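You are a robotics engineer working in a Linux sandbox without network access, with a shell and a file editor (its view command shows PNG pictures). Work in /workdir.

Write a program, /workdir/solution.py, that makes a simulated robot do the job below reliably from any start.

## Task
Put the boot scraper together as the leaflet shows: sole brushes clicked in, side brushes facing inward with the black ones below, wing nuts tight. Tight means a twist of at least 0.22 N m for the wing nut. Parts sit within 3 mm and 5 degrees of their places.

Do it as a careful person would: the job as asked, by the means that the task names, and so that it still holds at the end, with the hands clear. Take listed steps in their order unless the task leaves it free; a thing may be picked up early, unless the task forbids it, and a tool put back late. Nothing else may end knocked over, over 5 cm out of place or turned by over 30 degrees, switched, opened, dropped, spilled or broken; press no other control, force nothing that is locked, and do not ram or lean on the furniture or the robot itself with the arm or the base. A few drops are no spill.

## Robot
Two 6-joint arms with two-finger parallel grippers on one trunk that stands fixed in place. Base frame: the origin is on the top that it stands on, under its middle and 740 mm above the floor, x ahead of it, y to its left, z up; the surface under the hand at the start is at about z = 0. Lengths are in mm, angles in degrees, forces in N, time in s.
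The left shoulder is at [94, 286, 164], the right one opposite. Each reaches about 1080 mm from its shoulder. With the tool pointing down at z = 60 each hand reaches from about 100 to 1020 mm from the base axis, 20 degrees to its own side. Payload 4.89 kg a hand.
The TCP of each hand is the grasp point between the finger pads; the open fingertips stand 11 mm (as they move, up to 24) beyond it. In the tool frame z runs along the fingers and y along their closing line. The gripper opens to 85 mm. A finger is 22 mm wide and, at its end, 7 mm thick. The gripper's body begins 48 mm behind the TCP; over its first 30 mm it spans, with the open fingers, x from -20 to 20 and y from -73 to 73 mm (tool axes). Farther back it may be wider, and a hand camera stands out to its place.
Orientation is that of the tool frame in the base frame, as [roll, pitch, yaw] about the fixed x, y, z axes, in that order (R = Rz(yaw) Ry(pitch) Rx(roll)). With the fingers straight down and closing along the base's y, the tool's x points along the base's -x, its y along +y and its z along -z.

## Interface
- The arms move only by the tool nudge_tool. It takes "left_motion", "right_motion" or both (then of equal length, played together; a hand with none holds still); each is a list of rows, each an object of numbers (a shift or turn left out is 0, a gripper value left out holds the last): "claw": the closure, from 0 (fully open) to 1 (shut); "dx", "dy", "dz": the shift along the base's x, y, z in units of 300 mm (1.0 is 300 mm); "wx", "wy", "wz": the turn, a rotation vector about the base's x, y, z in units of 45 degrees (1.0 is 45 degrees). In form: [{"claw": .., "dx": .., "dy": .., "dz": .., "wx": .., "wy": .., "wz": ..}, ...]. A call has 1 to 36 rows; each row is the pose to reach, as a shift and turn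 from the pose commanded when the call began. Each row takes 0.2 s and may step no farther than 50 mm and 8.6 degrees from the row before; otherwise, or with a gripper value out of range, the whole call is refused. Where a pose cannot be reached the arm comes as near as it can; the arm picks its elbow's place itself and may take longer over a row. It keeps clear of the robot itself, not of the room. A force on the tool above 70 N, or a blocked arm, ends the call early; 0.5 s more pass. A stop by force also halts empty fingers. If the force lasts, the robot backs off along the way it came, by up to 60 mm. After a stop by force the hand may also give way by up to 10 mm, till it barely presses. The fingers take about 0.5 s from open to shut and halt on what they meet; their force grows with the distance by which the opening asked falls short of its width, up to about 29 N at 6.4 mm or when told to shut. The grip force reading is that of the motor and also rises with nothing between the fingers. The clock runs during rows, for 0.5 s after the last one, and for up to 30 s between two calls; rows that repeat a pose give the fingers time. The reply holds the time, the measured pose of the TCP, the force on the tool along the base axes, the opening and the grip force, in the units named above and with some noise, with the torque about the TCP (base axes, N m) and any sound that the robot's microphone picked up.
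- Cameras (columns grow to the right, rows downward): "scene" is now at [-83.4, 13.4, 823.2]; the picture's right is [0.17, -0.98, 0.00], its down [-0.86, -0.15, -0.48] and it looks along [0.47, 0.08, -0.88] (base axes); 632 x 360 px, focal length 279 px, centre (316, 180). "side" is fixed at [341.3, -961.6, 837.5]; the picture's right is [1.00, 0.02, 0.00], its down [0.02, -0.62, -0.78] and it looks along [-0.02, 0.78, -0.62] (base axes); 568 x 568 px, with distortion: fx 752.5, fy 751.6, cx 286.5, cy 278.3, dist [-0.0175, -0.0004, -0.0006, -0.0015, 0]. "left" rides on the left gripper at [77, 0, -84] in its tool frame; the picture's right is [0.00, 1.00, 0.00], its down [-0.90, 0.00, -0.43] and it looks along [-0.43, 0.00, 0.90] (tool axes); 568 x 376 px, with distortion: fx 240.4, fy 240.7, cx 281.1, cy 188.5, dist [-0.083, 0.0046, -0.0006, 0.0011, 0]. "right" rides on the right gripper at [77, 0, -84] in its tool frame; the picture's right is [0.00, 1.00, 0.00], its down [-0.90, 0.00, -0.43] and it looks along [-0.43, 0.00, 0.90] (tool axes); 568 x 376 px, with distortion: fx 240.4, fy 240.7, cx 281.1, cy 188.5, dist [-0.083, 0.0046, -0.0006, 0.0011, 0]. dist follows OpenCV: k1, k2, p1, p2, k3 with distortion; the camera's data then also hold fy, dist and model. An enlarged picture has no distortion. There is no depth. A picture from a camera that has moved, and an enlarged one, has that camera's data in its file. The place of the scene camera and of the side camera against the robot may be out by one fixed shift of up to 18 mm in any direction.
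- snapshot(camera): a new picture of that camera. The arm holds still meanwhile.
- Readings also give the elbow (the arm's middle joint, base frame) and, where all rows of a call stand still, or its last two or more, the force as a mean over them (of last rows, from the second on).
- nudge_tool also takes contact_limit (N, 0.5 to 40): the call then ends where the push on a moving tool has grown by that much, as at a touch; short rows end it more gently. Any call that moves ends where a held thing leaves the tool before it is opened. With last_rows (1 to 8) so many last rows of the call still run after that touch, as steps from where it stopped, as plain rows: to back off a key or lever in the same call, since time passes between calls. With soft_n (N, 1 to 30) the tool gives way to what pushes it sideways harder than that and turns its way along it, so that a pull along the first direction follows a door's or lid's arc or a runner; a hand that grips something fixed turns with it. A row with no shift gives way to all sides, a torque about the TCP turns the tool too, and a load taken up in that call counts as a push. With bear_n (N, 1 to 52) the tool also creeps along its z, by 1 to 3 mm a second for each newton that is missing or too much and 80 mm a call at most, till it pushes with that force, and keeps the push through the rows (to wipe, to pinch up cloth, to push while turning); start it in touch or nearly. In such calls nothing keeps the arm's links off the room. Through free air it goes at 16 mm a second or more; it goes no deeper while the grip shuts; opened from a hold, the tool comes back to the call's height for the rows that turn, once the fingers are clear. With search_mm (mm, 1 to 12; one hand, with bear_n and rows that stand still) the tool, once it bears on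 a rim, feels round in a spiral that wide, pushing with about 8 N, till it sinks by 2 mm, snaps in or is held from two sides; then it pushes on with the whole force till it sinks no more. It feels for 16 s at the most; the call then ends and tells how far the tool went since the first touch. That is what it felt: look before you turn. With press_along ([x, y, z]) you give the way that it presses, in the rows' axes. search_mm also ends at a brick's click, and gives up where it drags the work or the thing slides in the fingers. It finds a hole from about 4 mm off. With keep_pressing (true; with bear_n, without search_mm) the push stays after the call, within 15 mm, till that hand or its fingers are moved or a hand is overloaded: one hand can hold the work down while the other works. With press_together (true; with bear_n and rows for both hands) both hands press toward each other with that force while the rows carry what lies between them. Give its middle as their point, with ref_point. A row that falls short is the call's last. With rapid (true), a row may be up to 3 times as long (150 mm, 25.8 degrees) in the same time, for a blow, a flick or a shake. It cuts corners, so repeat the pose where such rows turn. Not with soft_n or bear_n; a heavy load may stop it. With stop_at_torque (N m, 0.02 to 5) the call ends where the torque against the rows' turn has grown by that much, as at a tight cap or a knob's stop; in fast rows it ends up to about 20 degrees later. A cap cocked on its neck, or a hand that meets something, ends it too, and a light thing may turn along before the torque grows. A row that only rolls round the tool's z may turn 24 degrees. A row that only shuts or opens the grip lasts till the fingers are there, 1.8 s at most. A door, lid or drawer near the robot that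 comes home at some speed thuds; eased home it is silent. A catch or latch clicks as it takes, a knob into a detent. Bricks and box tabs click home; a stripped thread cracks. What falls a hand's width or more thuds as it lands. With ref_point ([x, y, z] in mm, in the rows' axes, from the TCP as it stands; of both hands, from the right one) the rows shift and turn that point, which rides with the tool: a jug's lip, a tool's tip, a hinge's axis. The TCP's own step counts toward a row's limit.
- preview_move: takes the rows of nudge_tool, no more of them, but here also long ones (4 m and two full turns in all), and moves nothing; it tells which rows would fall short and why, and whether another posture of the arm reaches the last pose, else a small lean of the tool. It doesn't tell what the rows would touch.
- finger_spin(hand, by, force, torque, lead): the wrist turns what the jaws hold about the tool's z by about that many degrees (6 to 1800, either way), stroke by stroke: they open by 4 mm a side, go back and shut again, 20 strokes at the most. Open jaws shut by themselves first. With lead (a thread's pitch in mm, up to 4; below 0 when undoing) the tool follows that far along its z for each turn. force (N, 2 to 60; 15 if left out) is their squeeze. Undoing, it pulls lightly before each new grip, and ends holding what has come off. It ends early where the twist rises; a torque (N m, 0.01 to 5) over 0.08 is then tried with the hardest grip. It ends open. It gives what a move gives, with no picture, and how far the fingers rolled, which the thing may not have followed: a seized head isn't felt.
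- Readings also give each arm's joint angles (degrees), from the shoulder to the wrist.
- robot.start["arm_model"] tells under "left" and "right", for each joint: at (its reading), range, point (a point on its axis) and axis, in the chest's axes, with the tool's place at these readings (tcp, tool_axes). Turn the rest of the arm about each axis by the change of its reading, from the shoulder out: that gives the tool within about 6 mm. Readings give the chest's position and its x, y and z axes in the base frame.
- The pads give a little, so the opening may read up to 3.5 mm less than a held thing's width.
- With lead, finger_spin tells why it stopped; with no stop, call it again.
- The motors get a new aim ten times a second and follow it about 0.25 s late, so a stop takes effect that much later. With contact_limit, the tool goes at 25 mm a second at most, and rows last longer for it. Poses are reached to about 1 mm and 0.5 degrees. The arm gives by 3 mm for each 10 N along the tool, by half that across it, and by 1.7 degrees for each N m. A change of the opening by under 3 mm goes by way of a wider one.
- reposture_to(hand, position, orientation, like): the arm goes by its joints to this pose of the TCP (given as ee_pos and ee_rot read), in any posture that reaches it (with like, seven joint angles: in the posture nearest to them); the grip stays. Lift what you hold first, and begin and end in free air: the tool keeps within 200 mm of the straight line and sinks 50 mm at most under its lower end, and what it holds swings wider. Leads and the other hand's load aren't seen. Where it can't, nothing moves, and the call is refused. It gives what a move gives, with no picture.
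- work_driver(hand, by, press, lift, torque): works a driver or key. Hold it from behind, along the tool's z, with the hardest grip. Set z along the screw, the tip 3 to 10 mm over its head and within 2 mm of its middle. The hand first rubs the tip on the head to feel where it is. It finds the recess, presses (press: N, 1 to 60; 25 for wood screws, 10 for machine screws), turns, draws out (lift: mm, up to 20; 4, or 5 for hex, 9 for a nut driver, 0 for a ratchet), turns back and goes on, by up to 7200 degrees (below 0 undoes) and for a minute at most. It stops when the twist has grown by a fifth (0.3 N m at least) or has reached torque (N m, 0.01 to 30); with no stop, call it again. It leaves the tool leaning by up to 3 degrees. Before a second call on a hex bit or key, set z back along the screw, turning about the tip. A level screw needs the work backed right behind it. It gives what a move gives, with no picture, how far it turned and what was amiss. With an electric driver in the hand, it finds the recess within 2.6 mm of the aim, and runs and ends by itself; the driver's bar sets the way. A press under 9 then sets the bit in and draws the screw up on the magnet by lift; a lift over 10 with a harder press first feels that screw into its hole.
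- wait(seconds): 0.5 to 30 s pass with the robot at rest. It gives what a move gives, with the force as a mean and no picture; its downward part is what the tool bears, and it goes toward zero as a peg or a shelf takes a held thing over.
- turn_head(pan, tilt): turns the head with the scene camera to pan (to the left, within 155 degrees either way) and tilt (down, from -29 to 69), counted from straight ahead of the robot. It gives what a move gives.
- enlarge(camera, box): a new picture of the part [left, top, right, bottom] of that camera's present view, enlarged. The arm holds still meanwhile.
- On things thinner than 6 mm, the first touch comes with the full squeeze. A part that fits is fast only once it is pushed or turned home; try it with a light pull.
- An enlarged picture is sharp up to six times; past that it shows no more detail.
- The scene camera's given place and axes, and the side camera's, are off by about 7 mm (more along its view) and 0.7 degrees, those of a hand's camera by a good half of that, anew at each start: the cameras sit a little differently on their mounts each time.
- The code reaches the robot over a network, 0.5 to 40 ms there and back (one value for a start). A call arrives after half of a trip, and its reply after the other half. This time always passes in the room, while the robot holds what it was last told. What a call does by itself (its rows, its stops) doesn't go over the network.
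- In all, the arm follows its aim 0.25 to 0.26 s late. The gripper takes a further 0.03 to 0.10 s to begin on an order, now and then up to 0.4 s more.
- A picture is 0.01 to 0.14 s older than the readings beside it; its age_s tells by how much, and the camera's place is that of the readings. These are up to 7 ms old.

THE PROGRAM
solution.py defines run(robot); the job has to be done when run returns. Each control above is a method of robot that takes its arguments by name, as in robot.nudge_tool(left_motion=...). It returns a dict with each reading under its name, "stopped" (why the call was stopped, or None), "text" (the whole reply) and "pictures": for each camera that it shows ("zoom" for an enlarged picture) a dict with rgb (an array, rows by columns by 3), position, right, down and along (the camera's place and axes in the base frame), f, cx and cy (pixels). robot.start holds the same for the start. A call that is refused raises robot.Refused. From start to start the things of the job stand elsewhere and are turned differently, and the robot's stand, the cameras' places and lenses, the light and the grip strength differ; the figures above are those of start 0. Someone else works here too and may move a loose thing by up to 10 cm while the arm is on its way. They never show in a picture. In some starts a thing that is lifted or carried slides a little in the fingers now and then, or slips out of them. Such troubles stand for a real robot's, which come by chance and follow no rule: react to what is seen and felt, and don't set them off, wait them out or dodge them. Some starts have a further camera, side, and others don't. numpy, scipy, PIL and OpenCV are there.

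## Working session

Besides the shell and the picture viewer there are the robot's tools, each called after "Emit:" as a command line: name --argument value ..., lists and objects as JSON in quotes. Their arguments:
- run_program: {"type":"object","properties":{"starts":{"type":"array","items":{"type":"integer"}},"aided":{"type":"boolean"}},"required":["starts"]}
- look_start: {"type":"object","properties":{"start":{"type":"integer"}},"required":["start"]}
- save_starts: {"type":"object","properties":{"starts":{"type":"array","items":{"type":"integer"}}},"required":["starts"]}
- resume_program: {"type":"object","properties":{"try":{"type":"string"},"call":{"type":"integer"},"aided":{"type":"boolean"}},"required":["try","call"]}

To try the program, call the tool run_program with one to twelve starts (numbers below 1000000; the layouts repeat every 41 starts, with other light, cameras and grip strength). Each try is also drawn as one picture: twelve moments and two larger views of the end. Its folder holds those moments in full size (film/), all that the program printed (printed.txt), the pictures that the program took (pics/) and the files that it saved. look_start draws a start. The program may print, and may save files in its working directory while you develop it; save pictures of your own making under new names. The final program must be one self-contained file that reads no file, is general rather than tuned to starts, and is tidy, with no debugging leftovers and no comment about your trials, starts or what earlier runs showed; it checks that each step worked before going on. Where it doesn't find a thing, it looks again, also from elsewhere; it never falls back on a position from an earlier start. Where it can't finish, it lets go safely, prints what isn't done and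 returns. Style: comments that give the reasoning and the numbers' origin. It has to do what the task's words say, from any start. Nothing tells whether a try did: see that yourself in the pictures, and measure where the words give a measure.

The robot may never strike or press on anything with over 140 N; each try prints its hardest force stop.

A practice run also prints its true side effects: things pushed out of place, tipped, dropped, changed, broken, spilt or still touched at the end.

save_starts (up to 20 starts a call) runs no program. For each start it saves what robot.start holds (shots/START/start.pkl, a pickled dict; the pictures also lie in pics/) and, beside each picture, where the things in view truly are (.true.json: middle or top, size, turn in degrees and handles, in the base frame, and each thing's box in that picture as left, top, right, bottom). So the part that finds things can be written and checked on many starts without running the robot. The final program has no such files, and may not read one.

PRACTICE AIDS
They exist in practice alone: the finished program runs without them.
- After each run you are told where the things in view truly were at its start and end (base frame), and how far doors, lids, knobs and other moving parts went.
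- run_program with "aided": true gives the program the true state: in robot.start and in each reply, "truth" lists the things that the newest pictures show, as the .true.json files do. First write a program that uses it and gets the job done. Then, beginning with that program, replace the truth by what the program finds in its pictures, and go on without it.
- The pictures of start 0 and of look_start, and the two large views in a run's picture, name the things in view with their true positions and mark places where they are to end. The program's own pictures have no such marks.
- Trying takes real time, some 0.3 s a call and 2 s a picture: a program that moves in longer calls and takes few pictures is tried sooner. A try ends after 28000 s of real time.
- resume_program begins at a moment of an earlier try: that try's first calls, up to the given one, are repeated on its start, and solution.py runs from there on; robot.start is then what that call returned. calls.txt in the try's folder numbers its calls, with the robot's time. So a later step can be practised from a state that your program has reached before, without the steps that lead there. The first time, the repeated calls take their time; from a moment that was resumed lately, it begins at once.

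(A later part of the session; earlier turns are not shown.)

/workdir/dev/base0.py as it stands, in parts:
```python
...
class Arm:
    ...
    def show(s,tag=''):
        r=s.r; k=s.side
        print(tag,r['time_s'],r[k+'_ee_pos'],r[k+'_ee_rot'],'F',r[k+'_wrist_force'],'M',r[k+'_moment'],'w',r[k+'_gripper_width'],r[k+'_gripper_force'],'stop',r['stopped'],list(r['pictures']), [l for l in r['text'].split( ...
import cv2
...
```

Emit:
run_program --starts '[0,2,6]' --aided true

```text
start 0: the program ran to its end; ended at 24 s after 50 calls; force stops 0; side effects: none; picture: runs/004_start0/film.png
truly, at the start (base frame, mm): scraper base middle [263.0, 124.0, 50.0], turned -90.0 degrees; scraper bar middle [418.0, 242.0, 21.0], turned -94.0 degrees; stiff side brush middle [271.0, 364.0, 13.0], turned -34.0 degrees; soft side brush middle [521.0, 453.0, 13.0], turned 170.0 degrees; stiff side brush middle [297.0, -140.0, 13.0], turned 91.0 degrees; soft side brush middle [255.0, -59.0, 13.0], turned -86.0 degrees; spacer sleeve middle [456.0, 175.0, 14.0], turned 67.0 degrees; spacer sleeve middle [394.0, 345.0, 14.0], turned 56.0 degrees; spacer sleeve middle [420.0, -71.0, 14.0], turned 32.0 degrees; spacer sleeve middle [368.0, -279.0, 14.0], turned -115.0 degrees; sole brush middle [307.0, 525.0, 18.0], turned -136.0 degrees; sole brush middle [236.0, -225.0, 18.0], turned -79.0 degrees; wing nut middle [425.0, 405.0, 10.0], turned 134.0 degrees; wing nut middle [441.0, 511.0, 10.0], turned 24.0 degrees; wing nut middle [442.0, 101.0, 10.0], turned 128.0 degrees; wing nut middle [547.0, -215.0, 10.0], turned 149.0 degrees
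truly, at the end (base frame, mm): scraper base middle [263.0, 124.0, 50.0], turned -90.0 degrees; scraper bar middle [418.0, 242.0, 21.0], turned -94.0 degrees; stiff side brush middle [271.0, 364.0, 13.0], turned -34.0 degrees; soft side brush middle [521.0, 453.0, 13.0], turned 170.0 degrees; stiff side brush middle [297.0, -140.0, 13.0], turned 91.0 degrees; soft side brush middle [255.0, -59.0, 13.0], turned -86.0 degrees; spacer sleeve middle [456.0, 175.0, 14.0], turned 67.0 degrees; spacer sleeve middle [394.0, 345.0, 14.0], turned 56.0 degrees; spacer sleeve middle [420.0, -71.0, 14.0], turned 32.0 degrees; spacer sleeve middle [368.0, -279.0, 14.0], turned -115.0 degrees; sole brush middle [307.0, 525.0, 18.0], turned -136.0 degrees; sole brush middle [236.0, -225.0, 18.0], turned -79.0 degrees; wing nut middle [425.0, 405.0, 10.0], turned 134.0 degrees; wing nut middle [441.0, 511.0, 10.0], turned 24.0 degrees; wing nut middle [442.0, 101.0, 10.0], turned 128.0 degrees; wing nut middle [547.0, -215.0, 10.0], turned 149.0 degrees
t0 1797868035.7871397
 5.3 [350.5, 122.8, 210.3] [179.9, -25.1, 179.9] F [0.4, 0.6, -1.2] M [0.02, 0.01, -0.01] w 85.1 0.1 stop None [] ["left joints allow a turn about the tool's z of: [190.0, -150.0]"]
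 7.2 [277.8, 126.2, 225.3] [-179.8, -0.1, 179.9] F [-1.0, 0.1, 0.0] M [0.02, -0.01, 0.03] w 85.1 0.0 stop None [] ["left joints allow a turn about the tool's z of: [200.0, -140.0]"]
 10.5 [270.0, 78.9, 223.2] [179.9, -10.0, 100.3] F [-0.3, -0.4, 0.2] M [0.0, -0.02, -0.01] w 85.1 0.1 stop None [] ["left joints allow a turn about the tool's z of: [130.0, -210.0]"]
 13.3 [198.8, 86.8, 213.2] [179.9, -20.0, 30.1] F [-0.1, 0.5, 0.0] M [0.01, 0.0, -0.04] w 85.1 0.2 stop None [] ["left joints allow a turn about the tool's z of: [80.0, -260.0]"]
 16.2 [278.5, 37.5, 205.4] [180.0, -24.9, 99.8] F [1.1, -0.2, -0.1] M [0.02, -0.02, 0.01] w 85.1 0.1 stop None [] ["left joints allow a turn about the tool's z of: [140.0, -200.0]"]
 21.1 [277.5, 165.3, 224.5] [-179.9, -10.0, -110.2] F [-0.4, 0.4, -0.3] M [-0.03, -0.02, 0.02] w 85.1 0.1 stop None [] ["left joints allow a turn about the tool's z of: [260.0, -80.0]"]
 23.8 [213.7, 172.8, 212.6] [-179.9, -19.2, -44.1] F [-0.5, 0.3, 0.1] M [-0.02, -0.03, -0.02] w 85.1 0.1 stop stopped in row 10 (left hand): the arm was blocked (forearm on something outside); the commanded pose is now the measured one [] ["left joints allow a turn about the tool's z of: [330.0, -10.0]", 'the left forearm leant on something, up to 68 N', 'hardest press of base, trunk or arm so far: 55 N', 'stops so far: 1', 'stopped in row 10 (left hand): the arm was blocked (forearm on something outside); the commanded pose is now the measured one']
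t1 1797868093.0963964 57.30925703048706

start 2: the program ran to its end; ended at 24 s after 50 calls; force stops 0; side effects: none; picture: runs/004_start2/film.png
truly, at the start (base frame, mm): scraper base middle [316.0, 83.0, 50.0], turned -89.0 degrees; scraper bar middle [484.0, 16.0, 21.0], turned -93.0 degrees; stiff side brush middle [362.0, 257.0, 13.0], turned -84.0 degrees; soft side brush middle [419.0, 384.0, 13.0], turned 83.0 degrees; stiff side brush middle [336.0, -169.0, 13.0], turned 90.0 degrees; soft side brush middle [325.0, -98.0, 13.0], turned 90.0 degrees; spacer sleeve middle [615.0, 374.0, 14.0], turned 40.0 degrees; spacer sleeve middle [611.0, 451.0, 14.0], turned 27.0 degrees; spacer sleeve middle [581.0, -172.0, 14.0], turned 74.0 degrees; spacer sleeve middle [462.0, -98.0, 14.0], turned -1.0 degrees; sole brush middle [248.0, 438.0, 18.0], turned -41.0 degrees; sole brush middle [364.0, -263.0, 18.0], turned -79.0 degrees; wing nut middle [467.0, 156.0, 10.0], turned 128.0 degrees; wing nut middle [341.0, 487.0, 10.0], turned -101.0 degrees; wing nut middle [547.0, -285.0, 10.0], turned -6.0 degrees; wing nut middle [500.0, -237.0, 10.0], turned -44.0 degrees
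truly, at the end (base frame, mm): scraper base middle [316.0, 83.0, 50.0], turned -89.0 degrees; scraper bar middle [484.0, 16.0, 21.0], turned -93.0 degrees; stiff side brush middle [362.0, 257.0, 13.0], turned -84.0 degrees; soft side brush middle [419.0, 384.0, 13.0], turned 83.0 degrees; stiff side brush middle [336.0, -169.0, 13.0], turned 90.0 degrees; soft side brush middle [325.0, -98.0, 13.0], turned 90.0 degrees; spacer sleeve middle [615.0, 374.0, 14.0], turned 40.0 degrees; spacer sleeve middle [611.0, 451.0, 14.0], turned 27.0 degrees; spacer sleeve middle [581.0, -172.0, 14.0], turned 74.0 degrees; spacer sleeve middle [462.0, -98.0, 14.0], turned -1.0 degrees; sole brush middle [248.0, 438.0, 18.0], turned -41.0 degrees; sole brush middle [364.0, -263.0, 18.0], turned -79.0 degrees; wing nut middle [467.0, 156.0, 10.0], turned 128.0 degrees; wing nut middle [341.0, 487.0, 10.0], turned -101.0 degrees; wing nut middle [547.0, -285.0, 10.0], turned -6.0 degrees; wing nut middle [500.0, -237.0, 10.0], turned -44.0 degrees
t0 1797868036.1524174
 5.3 [404.0, 85.6, 205.6] [-179.9, -24.9, 179.8] F [-0.5, -0.6, -0.3] M [-0.05, 0.01, 0.01] w 85.0 0.1 stop None [] ["left joints allow a turn about the tool's z of: [190.0, -150.0]"]
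 7.2 [328.9, 81.3, 227.5] [-179.8, 0.0, -179.9] F [-0.1, -0.2, -0.1] M [-0.01, 0.01, -0.03] w 85.0 0.1 stop None [] ["left joints allow a turn about the tool's z of: [200.0, -140.0]"]
 10.5 [325.3, 37.7, 223.6] [179.9, -10.2, 99.9] F [-0.3, 0.2, -0.2] M [0.0, 0.01, 0.0] w 85.0 0.0 stop None [] ["left joints allow a turn about the tool's z of: [130.0, -210.0]"]
 13.4 [250.9, 45.7, 214.1] [-179.9, -19.9, 29.9] F [-0.3, -0.6, -1.4] M [-0.04, 0.02, 0.02] w 85.0 0.0 stop None [] ["left joints allow a turn about the tool's z of: [80.0, -270.0]"]
 16.3 [331.9, -3.9, 204.7] [179.5, -24.9, 100.4] F [-0.8, 0.4, 0.6] M [0.0, 0.02, 0.0] w 85.0 0.1 stop None [] ["left joints allow a turn about the tool's z of: [140.0, -200.0]"]
 21.2 [331.3, 125.6, 224.5] [-179.9, -10.1, -110.1] F [-0.4, 0.8, 0.1] M [-0.01, 0.01, -0.01] w 85.0 0.0 stop None [] ["left joints allow a turn about the tool's z of: [260.0, -80.0]"]
 23.4 [284.8, 130.8, 215.0] [-178.8, -16.6, -62.7] F [-0.1, -0.1, 0.2] M [0.01, -0.02, 0.01] w 85.0 0.0 stop stopped in row 8 (left hand): the arm was blocked; the commanded pose is now the measured one [] ["left joints allow a turn about the tool's z of: [310.0, -30.0]", 'the left forearm leant on something, up to 107 N', 'hardest press of base, trunk or arm so far: 80 N', 'stops so far: 1', 'stopped in row 8 (left hand): the arm was blocked; the commanded pose is now the measured one']
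t1 1797868093.9198427 57.76742601394653

start 6: the program ran to its end; ended at 23 s after 50 calls; force stops 0; side effects: none; picture: runs/004_start6/film.png
truly, at the start (base frame, mm): scraper base middle [297.0, 68.0, 50.0], turned -90.0 degrees; scraper bar middle [461.0, 168.0, 21.0], turned 78.0 degrees; stiff side brush middle [289.0, 262.0, 13.0], turned -98.0 degrees; soft side brush middle [240.0, 358.0, 13.0], turned -89.0 degrees; stiff side brush middle [289.0, -190.0, 13.0], turned -87.0 degrees; soft side brush middle [300.0, -112.0, 13.0], turned 89.0 degrees; spacer sleeve middle [401.0, 304.0, 14.0], turned -144.0 degrees; spacer sleeve middle [232.0, 421.0, 14.0], turned -100.0 degrees; spacer sleeve middle [489.0, -96.0, 14.0], turned -63.0 degrees; spacer sleeve middle [347.0, -281.0, 14.0], turned -54.0 degrees; sole brush middle [390.0, 433.0, 18.0], turned -81.0 degrees; sole brush middle [238.0, -279.0, 18.0], turned -98.0 degrees; wing nut middle [418.0, 362.0, 10.0], turned -65.0 degrees; wing nut middle [556.0, 364.0, 10.0], turned -12.0 degrees; wing nut middle [412.0, -229.0, 10.0], turned -44.0 degrees; wing nut middle [444.0, -167.0, 10.0], turned 175.0 degrees
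truly, at the end (base frame, mm): scraper base middle [297.0, 68.0, 50.0], turned -90.0 degrees; scraper bar middle [461.0, 168.0, 21.0], turned 78.0 degrees; stiff side brush middle [289.0, 262.0, 13.0], turned -98.0 degrees; soft side brush middle [240.0, 358.0, 13.0], turned -89.0 degrees; stiff side brush middle [289.0, -190.0, 13.0], turned -87.0 degrees; soft side brush middle [300.0, -112.0, 13.0], turned 89.0 degrees; spacer sleeve middle [401.0, 304.0, 14.0], turned -144.0 degrees; spacer sleeve middle [232.0, 421.0, 14.0], turned -100.0 degrees; spacer sleeve middle [489.0, -96.0, 14.0], turned -63.0 degrees; spacer sleeve middle [347.0, -281.0, 14.0], turned -54.0 degrees; sole brush middle [390.0, 433.0, 18.0], turned -81.0 degrees; sole brush middle [238.0, -279.0, 18.0], turned -98.0 degrees; wing nut middle [418.0, 362.0, 10.0], turned -65.0 degrees; wing nut middle [556.0, 364.0, 10.0], turned -12.0 degrees; wing nut middle [412.0, -229.0, 10.0], turned -44.0 degrees; wing nut middle [444.0, -167.0, 10.0], turned 175.0 degrees
t0 1797868036.5741365
 5.1 [384.6, 69.3, 205.2] [-179.9, -25.0, 179.7] F [-0.3, 0.5, 0.0] M [0.01, -0.04, 0.01] w 85.2 0.1 stop None [] ["left joints allow a turn about the tool's z of: [190.0, -150.0]"]
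 7.0 [311.9, 67.1, 229.5] [-179.7, 0.1, -179.7] F [0.2, -0.6, 0.8] M [0.03, 0.0, -0.01] w 85.2 0.1 stop None [] ["left joints allow a turn about the tool's z of: [210.0, -130.0]"]
 10.3 [304.8, 23.9, 223.3] [179.9, -10.1, 100.0] F [0.0, -0.1, -0.5] M [0.0, -0.02, 0.03] w 85.2 0.1 stop None [] ["left joints allow a turn about the tool's z of: [140.0, -210.0]"]
 13.2 [231.8, 30.5, 212.5] [-180.0, -19.9, 30.0] F [-0.2, 0.0, 0.3] M [-0.01, 0.01, -0.02] w 85.2 0.1 stop None [] ["left joints allow a turn about the tool's z of: [80.0, -260.0]"]
 16.1 [312.7, -18.7, 205.4] [-180.0, -25.1, 100.1] F [-0.6, 0.4, 0.0] M [-0.01, 0.0, 0.02] w 85.2 0.0 stop None [] ["left joints allow a turn about the tool's z of: [140.0, -200.0]"]
 21.0 [312.2, 110.7, 224.2] [179.8, -10.0, -110.2] F [0.2, 0.2, 0.5] M [-0.01, 0.01, 0.02] w 85.2 0.0 stop None [] ["left joints allow a turn about the tool's z of: [270.0, -80.0]"]
 22.8 [277.9, 112.8, 217.5] [-178.7, -14.4, -75.9] F [0.9, 0.8, -0.3] M [0.05, 0.02, 0.0] w 85.2 0.1 stop stopped in row 6 (left hand): the arm was blocked; the commanded pose is now the measured one [] ["left joints allow a turn about the tool's z of: [300.0, -40.0]", 'the left forearm leant on something, up to 28 N', 'stops so far: 1', 'stopped in row 6 (left hand): the arm was blocked; the commanded pose is now the measured one']
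t1 1797868092.6916027 56.11746668815613
```

View /workdir/runs/004_start6/film.png

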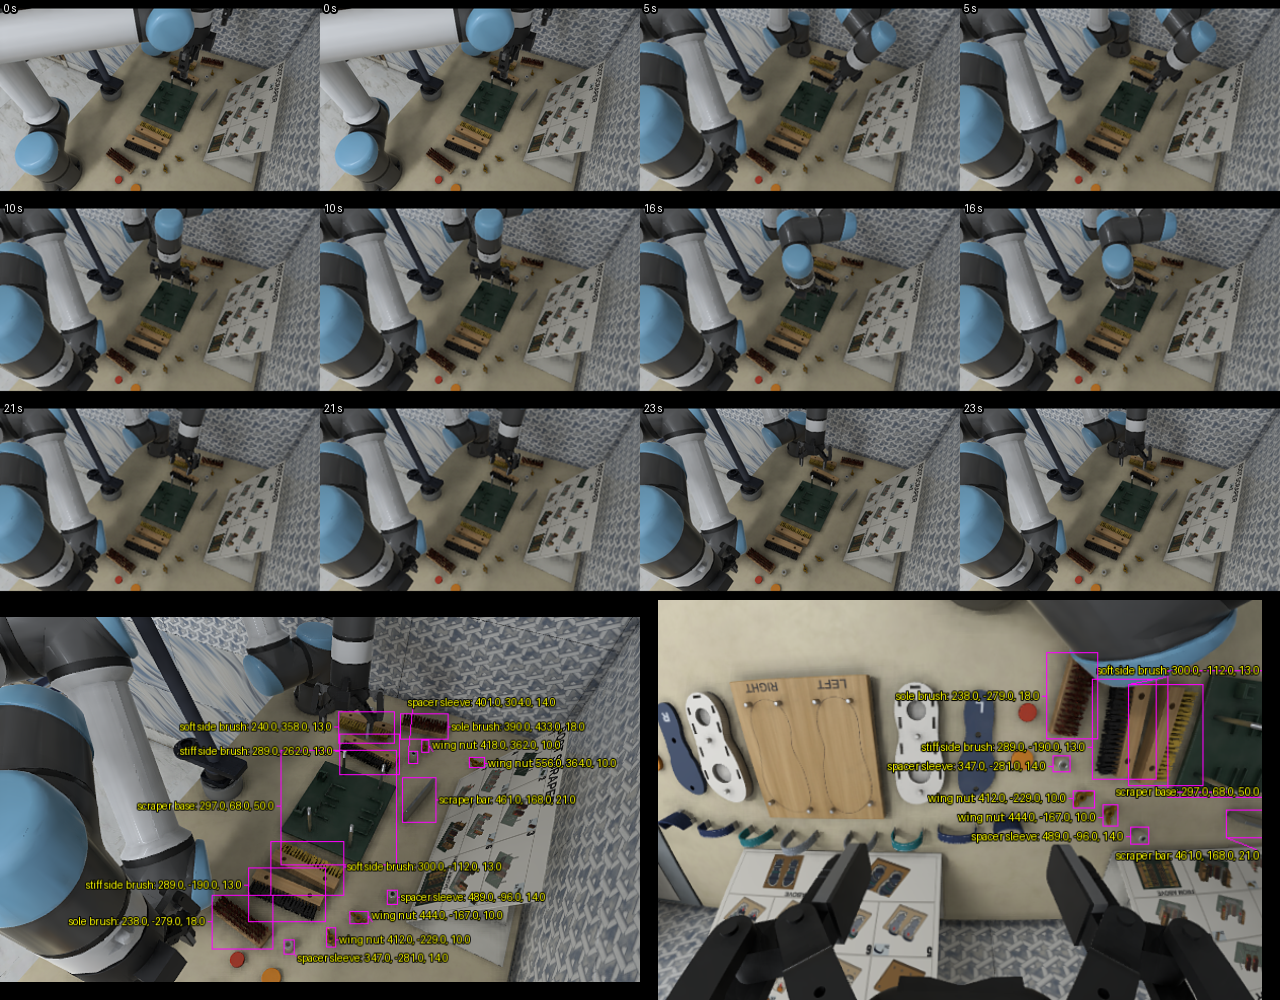

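```bash
cd /workdir; ls runs/004_start0; python3 - <<'E'
import cv2, numpy as np, pickle
T,log=pickle.load(open('runs/004_start0/calib.pkl','rb'))
rows=[]
for l in log[:4]:
    ims=[l[2]['rgb']]+[z['rgb'] for z in (l[3][0],l[3][3],l[3][4])]
    rows.append(np.hstack([cv2.resize(i,(474,314),interpolation=cv2.INTER_AREA) for i in ims]))
cv2.imwrite('v/a.png',np.vstack(rows)[:,:,::-1])
print([z['f'] for z in log[0][3]])
E
```

```text
calib.pkl
calls.txt
film
film.png
pics
printed.txt
solution.py
[1283.3, 1338.8, 1275.7, 1329.2, 380.8]
```

View /workdir/v/a.png

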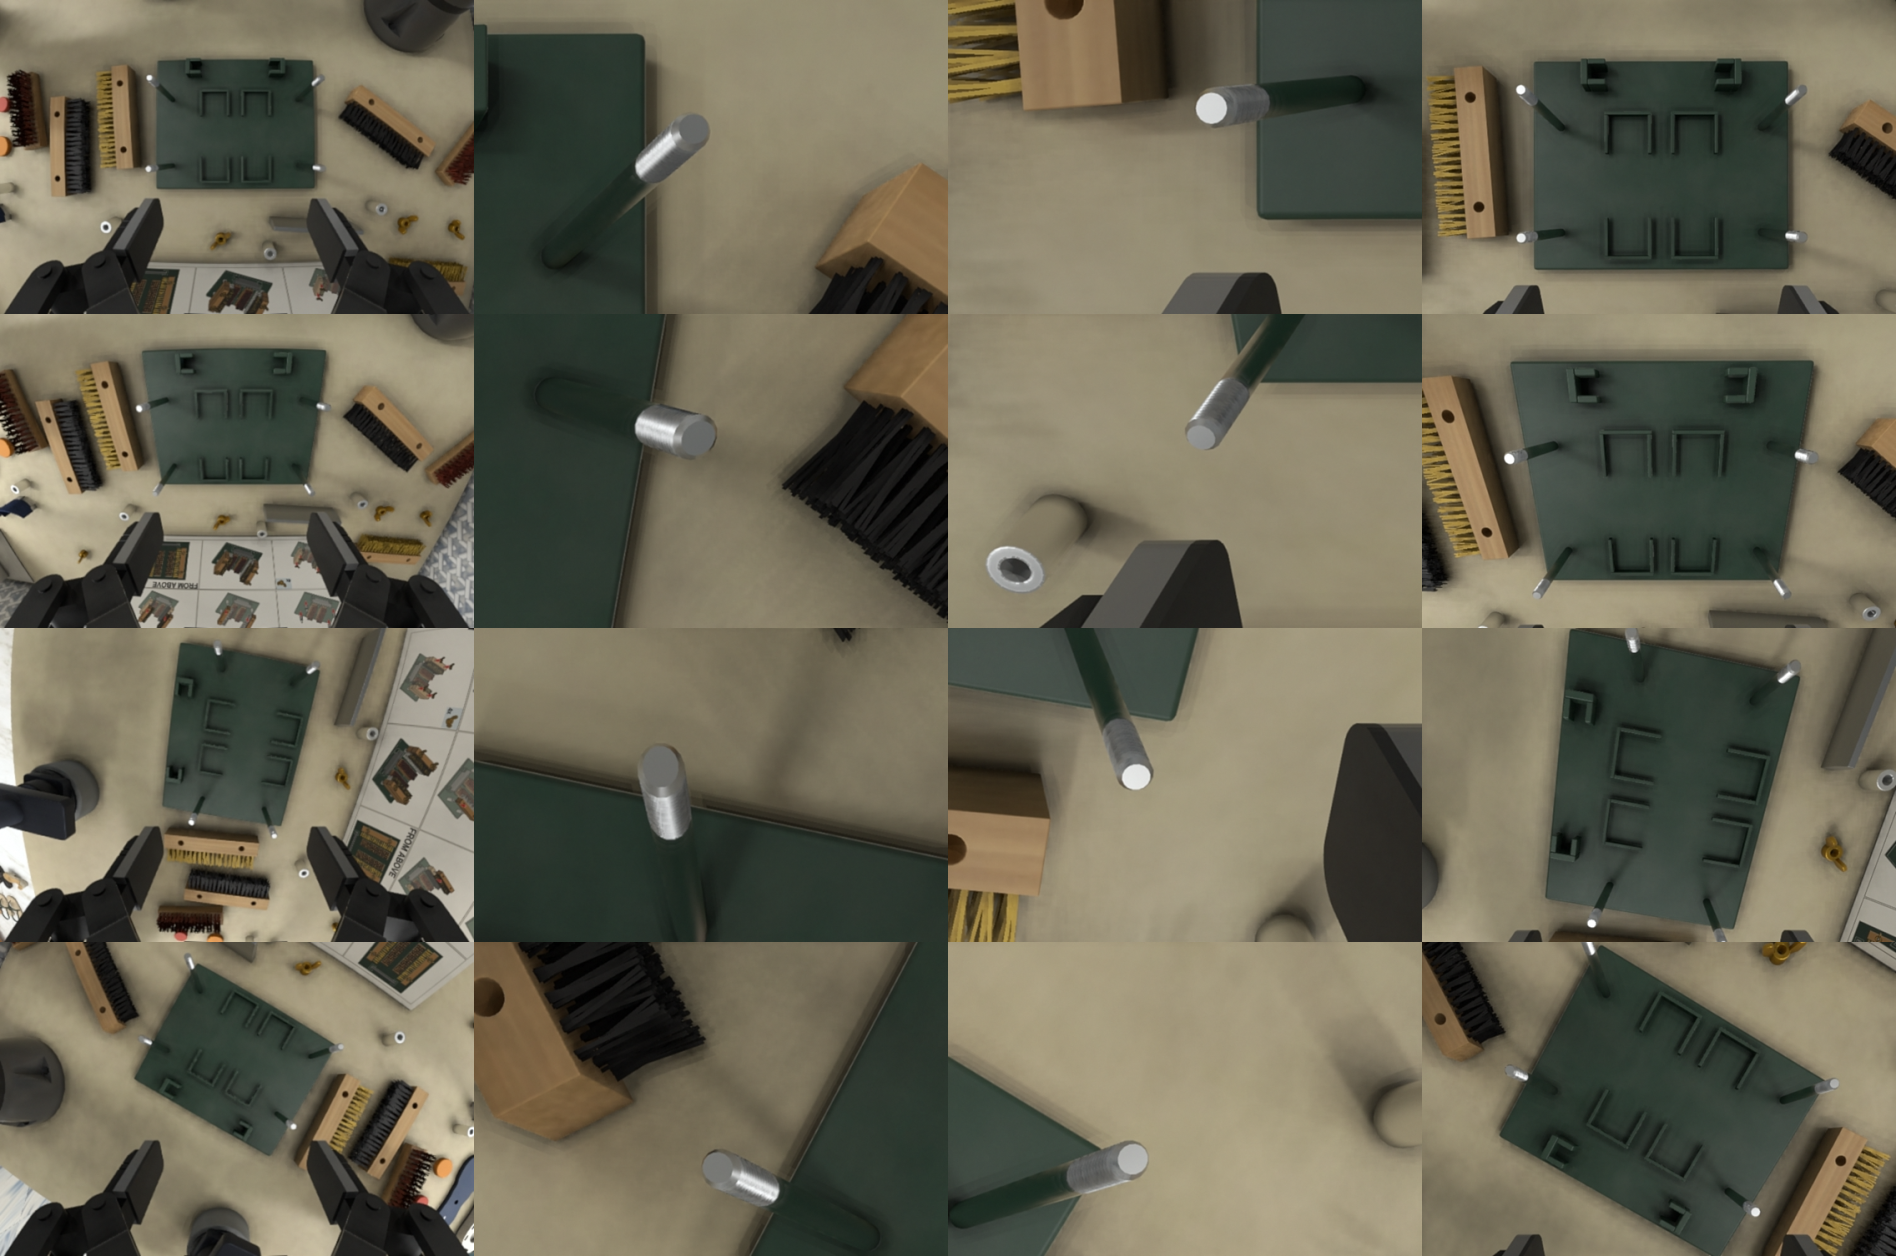

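```bash
cd /workdir; cat > dev/util.py <<'E'
import numpy as np, cv2, pickle, json, glob, os
from scipy.spatial.transform import Rotation as Rot
def project(pic,P):
    P=np.atleast_2d(P)-pic['position']
    z=P@pic['along']; x=P@pic['right']/z; y=P@pic['down']/z
    bad=z<=0
    if 'dist' in pic and pic['dist'] is not None:
        k1,k2,p1,p2,k3=pic['dist']; r2=x*x+y*y; g=1+k1*r2+k2*r2*r2; bad|=r2>3.5
        x,y=x*g+2*p1*x*y+p2*(r2+2*x*x), y*g+p1*(r2+2*y*y)+2*p2*x*y
    o=np.c_[pic['f']*x+pic['cx'],pic.get('fy',pic['f'])*y+pic['cy']]; o[bad]=-1e4
    return o
def rays(pic,uv):
    uv=np.atleast_2d(np.array(uv,float))
    K=np.array([[pic['f'],0,pic['cx']],[0,pic.get('fy',pic['f']),pic['cy']],[0,0,1]])
    n=cv2.undistortPointsIter(uv[:,None],K,np.array(pic.get('dist',np.zeros(5)),float),None,None,(3,40,1e-9))[:,0]
    return n[:,:1]*pic['right']+n[:,1:]*pic['down']+pic['along']
def onplane(pic,uv,z):
    d=rays(pic,uv); return pic['position']+d*((z-pic['position'][2])/d[:,2:])
def ortho(pic,x0,x1,y0,y1,res,z=0):
    xs=np.arange(x1,x0,-res); ys=np.arange(y1,y0,-res)
    X,Y=np.meshgrid(xs,ys,indexing='ij')
    uv=project(pic,np.c_[X.ravel(),Y.ravel(),np.full(X.size,z)]).reshape(*X.shape,2).astype(np.float32)
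    return cv2.remap(pic['rgb'],uv[...,0],uv[...,1],cv2.INTER_LINEAR)
def loadpic(path):
    d=json.load(open(path[:-4]+'.json'))
    d={k:(np.array(v,float) if isinstance(v,list) else v) for k,v in d.items()}
    d['rgb']=cv2.imread(path)[:,:,::-1].copy(); return d
def start(s): return pickle.load(open(f'/workdir/shots/{s}/start.pkl','rb'))
def truth(s):
    T={}
    for f in glob.glob(f'/workdir/shots/{s}/pics/*.true.json'):
        for t in json.load(open(f))['things']: T[(t['name'],tuple(t['centre']))]=t
    return list(T.values())
def grid(ims,n,size=None):
    if size: ims=[cv2.resize(i,size,interpolation=cv2.INTER_AREA) for i in ims]
    ims=[np.dstack([i]*3) if i.ndim==2 else i for i in ims]
    while len(ims)%n: ims.append(np.zeros_like(ims[0]))
    return np.vstack([np.hstack(ims[i:i+n]) for i in range(0,len(ims),n)])
def save(name,im): cv2.imwrite('/workdir/v/'+name+'.png',im[:,:,::-1] if im.ndim==3 else im)
E
cd dev; python3 - <<'E'
from util import *
ims=[]
for s in (0,1,2,3,6,7,8,12,14,16,17,18):
    d=start(s); P=d['pictures']
    o=ortho(P['left'],-100,900,-400,1000,3.0)
    o2=ortho(P['side'],-100,900,-400,1000,3.0)
    m=o.sum(2)==0; o[m]=o2[m]//2
    for x in range(-100,900,100): cv2.line(o,(0,int((900-x)/3)),(8,int((900-x)/3)),(255,0,0)); cv2.putText(o,str(x),(10,int((900-x)/3)+4),0,.3,(255,255,0))
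    for y in range(-400,1000,100): cv2.line(o,(int((1000-y)/3),0),(int((1000-y)/3),330),(255,0,0) if y%200==0 else (0,255,0)); cv2.putText(o,str(y//100),(int((1000-y)/3)+2,12),0,.4,(255,255,0))
    cv2.putText(o,str(s),(420,320),0,.7,(255,255,255),2)
    ims.append(o)
save('a',grid(ims,4))
E
```

```text
(no output)
```

View /workdir/v/a.png

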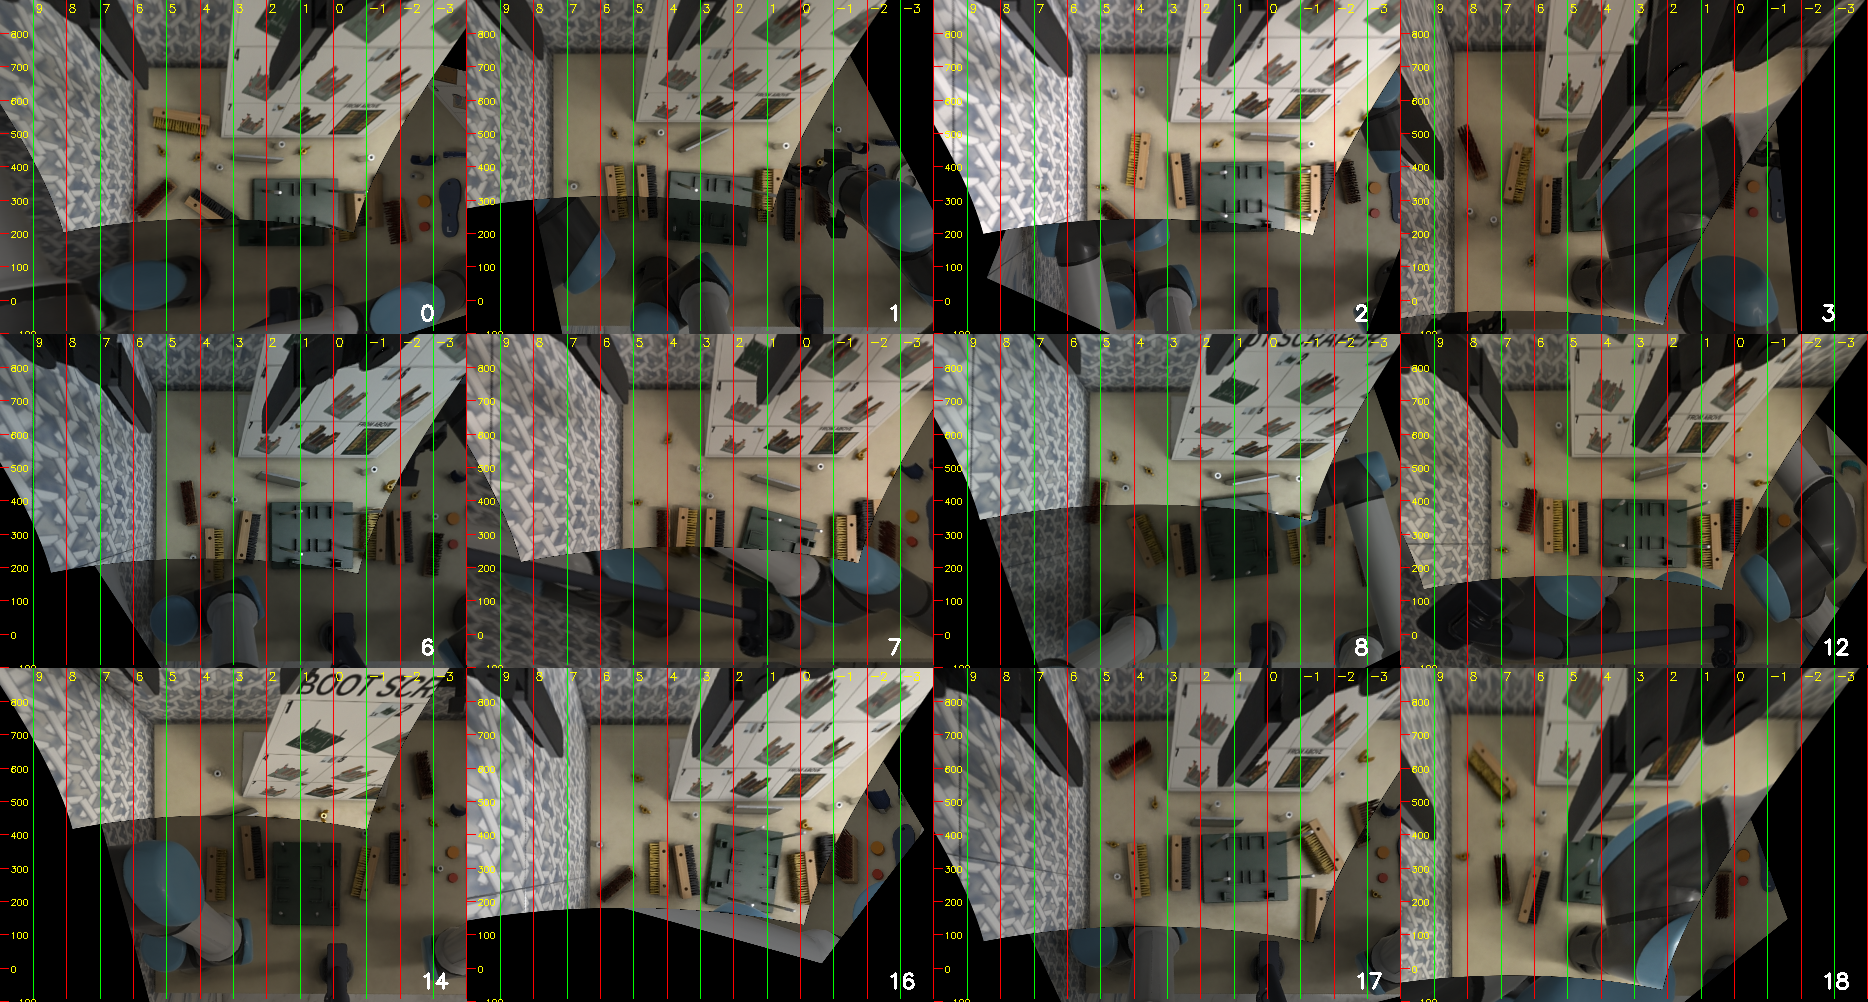

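```bash
cd /workdir/dev; cat > sweep.py <<'E'
from util import *
import sys
def warp(pic,axis,val,us,zs):
    U,Z=np.meshgrid(us,zs)
    P=np.c_[U.ravel(),np.full(U.size,val),Z.ravel()] if axis=='y' else np.c_[np.full(U.size,val),U.ravel(),Z.ravel()]
    uv=project(pic,P).reshape(*U.shape,2).astype(np.float32)
    g=cv2.remap(pic['rgb'],uv[...,0],uv[...,1],cv2.INTER_LINEAR).mean(2)
    m=(uv[...,0]>2)&(uv[...,0]<pic['rgb'].shape[1]-3)&(uv[...,1]>2)&(uv[...,1]<pic['rgb'].shape[0]-3)
    g=np.log(g+10); g=cv2.GaussianBlur(g,(0,0),1.5)-cv2.GaussianBlur(g,(0,0),6)
    return np.clip(g,-.1,.1),cv2.erode(m.astype(np.uint8),np.ones((9,9)))>0
for s,edge,far in ((0,595,700),(2,540,740),(6,535,730),(1,735,740),(12,735,740),(16,635,715),(17,540,740)):
    P=start(s)['pictures']
    out=[]
    for axis,a,b,rng,us in (('y','left','side',np.arange(edge-20,edge+250,4),np.arange(200,800,3.)),('y','left','scene',np.arange(edge-20,edge+250,4),np.arange(200,800,3.)),('x','left','right',np.arange(far-20,far+250,4),np.arange(-400,700,3.))):
        sc=[]
        for v in rng:
            g1,m1=warp(P[a],axis,v,us,np.arange(0,350,3.)); g2,m2=warp(P[b],axis,v,us,np.arange(0,350,3.)); m=m1&m2
            sc.append(np.corrcoef(g1[m],g2[m])[0,1] if m.sum()>500 else 0)
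        out.append((axis,b,int(rng[np.argmax(sc)]),round(max(sc),2)))
    print(s,edge,far,out)
E
python3 sweep.py
```

```text
0 595 700 [('y', 'side', 591, np.float64(0.24)), ('y', 'scene', 627, np.float64(0.11)), ('x', 'right', 856, np.float64(0.09))]
2 540 740 [('y', 'side', 672, np.float64(0.44)), ('y', 'scene', 592, np.float64(0.21)), ('x', 'right', 988, np.float64(0.05))]
6 535 730 [('y', 'side', 675, np.float64(0.3)), ('y', 'scene', 567, np.float64(0.14)), ('x', 'right', 810, np.float64(0.09))]
1 735 740 [('y', 'side', 755, np.float64(0.57)), ('y', 'scene', 719, np.float64(0.31)), ('x', 'right', 752, np.float64(0.13))]
12 735 740 [('y', 'side', 791, np.float64(0.16)), ('y', 'scene', 983, np.float64(0.04)), ('x', 'right', 756, np.float64(0.07))]
16 635 715 [('y', 'side', 639, np.float64(0.18)), ('y', 'scene', 643, np.float64(0.09)), ('x', 'right', 739, np.float64(0.15))]
17 540 740 [('y', 'side', 648, np.float64(0.06)), ('y', 'scene', 548, np.float64(0.1)), ('x', 'right', 816, np.float64(0.11))]
```

```bash
cd /workdir/dev; cat > kin.py <<'E'
from util import *
from scipy.optimize import least_squares
def fk(m,q):
    R=np.eye(3); t=np.array([0,0,163.9]); pts=[]; axes=[]
    for a,p,ax,qq in zip(m['at'],m['point'],m['axis'],q):
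        p=np.array(p); ax=np.array(ax)
        pts.append(R@p+t); axes.append(R@ax)
        r=Rot.from_rotvec(ax*(qq-a),degrees=True).as_matrix()
        t=t+R@(p-r@p); R=R@r
    return R@m['tcp']+t, R@np.array(m['tool_axes']).T, np.array(pts), np.array(axes)
def ik(m,p,R,q0=None):
    q0=np.array(m['at'] if q0 is None else q0)
    def f(q):
        a,b,_,_=fk(m,q); return np.r_[a-p,300*Rot.from_matrix(b@R.T).as_rotvec(),q[2]]
    r=least_squares(f,q0); return r.x,np.abs(r.fun).max()
if __name__=='__main__':
    np.set_printoptions(precision=1,suppress=True)
    for s,p,e in ((0,[213.7,172.8,212.6],[-179.9,-19.2,-44.1]),(2,[284.8,130.8,215.0],[-178.8,-16.6,-62.7]),(6,[277.9,112.8,217.5],[-178.7,-14.4,-75.9]),(6,[312.2,110.7,224.2],[179.8,-10.0,-110.2]),(6,[231.8,30.5,212.5],[-180,-19.9,30])):
        m=start(s)['arm_model']['left']
        q,err=ik(m,np.array(p),Rot.from_euler('xyz',e,degrees=True).as_matrix(),[20,-20,0,114,92,90,100 if e[2]<0 else -100])
        print(s,q,err); print(fk(m,q)[2][[3,4,5]])
    for side in ('left','right'):
        m=start(0)['arm_model'][side]; print(side); a=fk(m,[0,0,0,90,90,90,0]); print(a[0],a[1]); print(a[2]); print(a[3])
    for s in range(20): print(s,start(s)['arm_model']['left']['point'][0],start(s)['arm_model']['right']['point'][0], start(s)['left_elbow'],end='; ')
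E
python3 kin.py
```

```text
0 [ 24.8 -48.3  -0.  143.7 113.6  83.9 161.7] 1.2786674949147028e-11
[[-230.9  546.7  446.7]
 [ 123.3  383.   409.9]
 [  70.1  267.7  409.9]]
2 [ 23.9 -29.2   0.  135.8 120.4  80.6 142.5] 1.9895196601282805e-13
[[-132.3  497.4  534.9]
 [ 211.2  345.5  423. ]
 [ 159.8  229.3  423. ]]
6 [ 26.8 -25.7   0.  132.5 117.3  80.  132. ] 2.8421709430404007e-13
[[-107.4  496.8  547. ]
 [ 227.4  327.5  433.7]
 [ 170.1  214.2  433.7]]
6 [ 24.6 -16.5   0.  122.8 106.9  80.   94.5] 1.7750296686777557e-11
[[-52.4 463.9 571.5]
 [289.6 307.  461.6]
 [236.6 191.5 461.6]]
6 [ 59.2  -5.7  -0.  117.7 112.3 109.9 -90.8] 2.2737367544323206e-13
[[ 32.6 452.4 586.8]
 [218.4 140.2 439.6]
 [109.2  75.2 439.6]]
left
[552.  285.9 346.9] [[-1. -0. -0.]
 [-0.  1. -0.]
 [ 0. -0. -1.]]
[[ 60.  420.  163.9]
 [ 60.  282.  163.9]
 [ 60.  282.  163.9]
 [ 60.1 413.  588.9]
 [452.  413.  588.9]
 [452.  285.9 588.9]
 [552.  285.9 488.9]]
[[ 0.  0. -1.]
 [ 0.  1.  0.]
 [ 0.  0.  0.]
 [ 0.  1.  0.]
 [-0. -1.  0.]
 [ 1. -0. -0.]
 [ 0.  0.  1.]]
right
[ 551.9 -286.   346.9] [[-1. -0.  0.]
 [-0.  1.  0.]
 [-0.  0. -1.]]
[[  60.  -420.   163.9]
 [  60.  -282.   163.9]
 [  60.  -282.   163.9]
 [  59.9 -413.   589. ]
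 [ 451.9 -413.   589. ]
 [ 451.9 -286.   589. ]
 [ 552.  -286.   489. ]]
[[ 0.  0.  1.]
 [-0.  1.  0.]
 [ 0.  0.  0.]
 [-0.  1.  0.]
 [ 0. -1. -0.]
 [-1. -0. -0.]
 [ 0.  0. -1.]]
0 [60.0, 420.0, 0.0] [60.0, -420.0, 0.0] [-90.0, 376.2, 556.1]; 1 [60.0, 420.0, 0.0] [60.0, -420.0, 0.0] [21.7, 382.1, 588.8]; 2 [60.0, 420.0, 0.0] [60.0, -420.0, 0.0] [-74.4, 383.4, 566.7]; 3 [60.0, 420.0, 0.0] [60.0, -420.0, 0.0] [122.4, 161.3, 492.7]; 4 [60.0, 420.0, 0.0] [60.0, -420.0, 0.0] [39.9, 393.8, 585.3]; 5 [60.0, 420.0, 0.0] [60.0, -420.0, 0.0] [10.2, 221.4, 538.2]; 6 [60.0, 420.0, 0.0] [60.0, -420.0, 0.0] [-97.9, 360.6, 553.7]; 7 [60.0, 420.0, 0.0] [60.0, -420.0, 0.0] [-49.3, 400.3, 573.6]; 8 [60.0, 420.0, 0.0] [60.0, -420.0, 0.0] [72.6, 417.3, 589.2]; 9 [60.0, 420.0, 0.0] [60.0, -420.0, 0.0] [-34.9, 364.8, 573.5]; 10 [60.0, 420.0, 0.0] [60.0, -420.0, 0.0] [-183.5, 351.1, 507.1]; 11 [60.0, 420.0, 0.0] [60.0, -420.0, 0.0] [-125.9, 326.6, 536.3]; 12 [60.0, 420.0, 0.0] [60.0, -420.0, 0.0] [-109.1, 276.2, 525.1]; 13 [60.0, 420.0, 0.0] [60.0, -420.0, 0.0] [-162.4, 371.8, 521.1]; 14 [60.0, 420.0, 0.0] [60.0, -420.0, 0.0] [130.2, 420.8, 582.1]; 15 [60.0, 420.0, 0.0] [60.0, -420.0, 0.0] [19.5, 399.1, 585.3]; 16 [60.0, 420.0, 0.0] [60.0, -420.0, 0.0] [-67.0, 295.2, 549.2]; 17 [60.0, 420.0, 0.0] [60.0, -420.0, 0.0] [-185.1, 338.2, 503.0]; 18 [60.0, 420.0, 0.0] [60.0, -420.0, 0.0] [106.8, 167.2, 505.5]; 19 [60.0, 420.0, 0.0] [60.0, -420.0, 0.0] [-86.9, 377.3, 560.4]; 
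```

```bash
cd /workdir/dev; cat > cal1.py <<'E'
from util import *
from scipy.optimize import least_squares
from scipy import ndimage as ndi
np.set_printoptions(precision=2,suppress=True,linewidth=150)
def Rz(a): return Rot.from_euler('z',a,degrees=True).as_matrix()
TH=np.linspace(0,2*np.pi,48,endpoint=False); RING=np.c_[np.cos(TH),np.sin(TH),0*TH]
def find_disc(pic,P,r,search):
    im=cv2.GaussianBlur(np.sqrt(pic['rgb'].astype(np.float32)),(0,0),1.0)
    c=project(pic,P)[0]; ring=project(pic,P+RING*r)-c; out=project(pic,P+RING*(r+.1))-c-ring; out/=np.linalg.norm(out,axis=1)[:,None]
    gx=cv2.Sobel(im,-1,1,0)/8; gy=cv2.Sobel(im,-1,0,1)/8
    H,W=im.shape[:2]; acc=np.zeros((H,W),np.float32)
    for d,n in zip(ring,out):
        g=np.minimum(np.linalg.norm(gx*n[0]+gy*n[1],axis=2),0.25).astype(np.float32)
        acc+=cv2.warpAffine(g,np.float32([[1,0,-d[0]],[0,1,-d[1]]]),(W,H))
    mag=np.sqrt((gx**2+gy**2).sum(2)); k=int(np.abs(ring).max(0).min()*1.1)|1
    acc=acc/48-cv2.blur(np.minimum(mag,.25),(k,k))
    Y,X=np.mgrid[:H,:W]; acc[(X-c[0])**2+(Y-c[1])**2>search**2]=-9
    y,x=np.unravel_index(acc.argmax(),acc.shape); best=acc.max(); u=np.array([x,y],float)
    # refine
    s=np.arange(-3,3.01,.25)
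    for it in range(2):
        pts=u+ring[:,None]+s[None,:,None]*out[:,None]
        G=np.linalg.norm(np.stack([ndi.map_coordinates(gx[...,k],[pts[...,1],pts[...,0]],order=1)*out[:,:1]+ndi.map_coordinates(gy[...,k],[pts[...,1],pts[...,0]],order=1)*out[:,1:] for k in range(3)],-1),axis=2)
        off=s[G.argmax(1)]; w=np.minimum(G.max(1),.3)
        A=np.c_[out,np.linalg.norm(ring,axis=1)/r]
        f=least_squares(lambda x:(A@x-off)*w/.3,np.zeros(3),loss='cauchy',f_scale=.5).x
        u=u+f[:2]
    return u,best,r+f[2]
if __name__=='__main__':
  for s in (0,2,6):
    T,log=pickle.load(open(f'../runs/004_start{s}/calib.pkl','rb'))
    b=[t for t in T if t['name']=='scraper base'][0]; c=np.array(b['centre']); c[2]=0; B=Rz(b['yaw'])
    S=[c+B@np.array([sx*102,sy*52+22,100]) for sx in(-1,1) for sy in (-1,1)]
    obs=[]; ims=[]; rs=[]
    for l in log:
        for k in range(4):
            z=l[3][k]
            if z is None: continue
            u,sc,r=find_disc(z,S[k],3.0,90); rs.append(r)
            im=z['rgb'].copy(); cv2.circle(im,tuple(np.int32(u*16)),32,(255,0,0),-1,16,4)
            x,y=np.int32(u); ims.append(cv2.getRectSubPix(im,(120,120),tuple(u))); cv2.putText(ims[-1],'%.2f'%sc,(2,12),0,.4,(255,255,0))
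            if sc>.1: obs.append((z,k,u))
    if s==0: save('a',grid(ims,12))
    print('r',np.median(rs),len(obs))
    def fix(z,x):
        A=np.c_[z['right'],z['down'],z['along']]; A2=A@Rot.from_rotvec(x[3:6],degrees=True).as_matrix()
        return dict(z,position=z['position']+A@x[:3],right=A2[:,0],down=A2[:,1],along=A2[:,2])
    def f(x):
        P=x[6:18].reshape(4,3)
        return np.concatenate([(project(fix(z,x),P[k])[0]-u)/z['f']*np.linalg.norm(P[k]-z['position']) for z,k,u in obs])
    r=least_squares(f,np.r_[np.zeros(6),np.ravel(S)],loss='cauchy',f_scale=.3)
    print(s,'cam',r.x[:6],'res mm',np.sqrt(np.median(r.fun**2)),np.abs(r.fun).max()); print((r.x[6:18].reshape(4,3)-c)@B)
    print(r.fun.reshape(-1,2).T)
    J=r.jac; print('sd',np.sqrt(np.diag(np.linalg.inv(J.T@J)))*.1)
    pickle.dump(r.x,open(f'cal{s}.pkl','wb'))
E
python3 cal1.py
```

```text
r 3.0702962235919413 28
0 cam [-0.33  0.16 -3.72  0.44 -0.05  0.32] res mm 0.06625833384786055 0.24031982119435025
[[-98.17 -36.43 102.64]
 [-97.91  66.71 102.62]
 [ 97.68 -37.15 102.44]
 [ 98.06  65.89 102.4 ]]
[[-0.1  -0.11  0.1   0.08  0.09  0.09  0.02  0.05 -0.04 -0.22 -0.08 -0.1   0.08  0.06  0.07 -0.01  0.13  0.24  0.01 -0.01  0.02 -0.06  0.07 -0.13
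  -0.15 -0.06 -0.06 -0.03]
 [ 0.01  0.07  0.05  0.   -0.07 -0.06  0.02  0.04  0.1   0.14  0.07  0.05  0.05  0.06 -0.07 -0.03 -0.16 -0.23 -0.04 -0.02 -0.07  0.02 -0.18 -0.13
   0.06  0.12  0.02  0.07]]
sd [0.16 0.64 3.06 0.03 0.05 0.23 0.6  1.15 0.58 0.83 1.18 0.64 0.56 1.15 0.58 0.86 1.13 0.64]
r 3.066206083385742 26
2 cam [-5.28  0.99 -4.01 -0.12 -0.05 -0.22] res mm 0.09749578157320486 0.444846775091047
[[-97.5  -36.95 101.87]
 [-96.98  66.22 102.26]
 [ 98.67 -37.6  102.3 ]
 [ 98.91  65.44 102.79]]
[[ 0.08  0.15 -0.16 -0.02  0.12  0.07  0.2   0.2  -0.1  -0.13  0.08 -0.12 -0.1  -0.09 -0.08  0.03  0.09  0.06  0.11 -0.05 -0.26 -0.11 -0.18  0.06
   0.07  0.03]
 [-0.09 -0.08 -0.11 -0.08 -0.14 -0.06 -0.1  -0.15  0.3   0.28  0.07  0.17 -0.13 -0.44 -0.1  -0.07  0.06  0.2   0.12  0.07  0.08  0.07  0.16 -0.1
   0.02  0.03]]
sd [0.21 0.47 1.99 0.04 0.06 0.24 0.52 0.75 0.48 0.63 0.82 0.48 0.49 0.73 0.47 0.63 0.77 0.52]
r 2.909467732213724 19
6 cam [ 1.13  1.43 -9.49 -0.09  0.01 -0.25] res mm 0.054246257336156165 0.39686640197137096
[[-95.8  -36.64 101.13]
 [-96.53  63.63 100.99]
 [ 94.86 -35.38 100.81]
 [ 94.52  65.39 100.11]]
[[ 0.22 -0.1  -0.   -0.03  0.07  0.05  0.11 -0.21  0.   -0.16 -0.09  0.08  0.02  0.16 -0.31  0.02 -0.19  0.12  0.05]
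 [-0.4  -0.07 -0.02 -0.01 -0.02 -0.02  0.07 -0.06  0.05  0.02 -0.01  0.13 -0.    0.08 -0.05  0.02  0.07  0.03 -0.04]]
sd [0.28 0.53 1.96 0.06 0.1  0.29 0.59 0.74 0.46 0.72 0.82 0.46 0.55 0.71 0.41 0.73 0.82 0.6 ]
```

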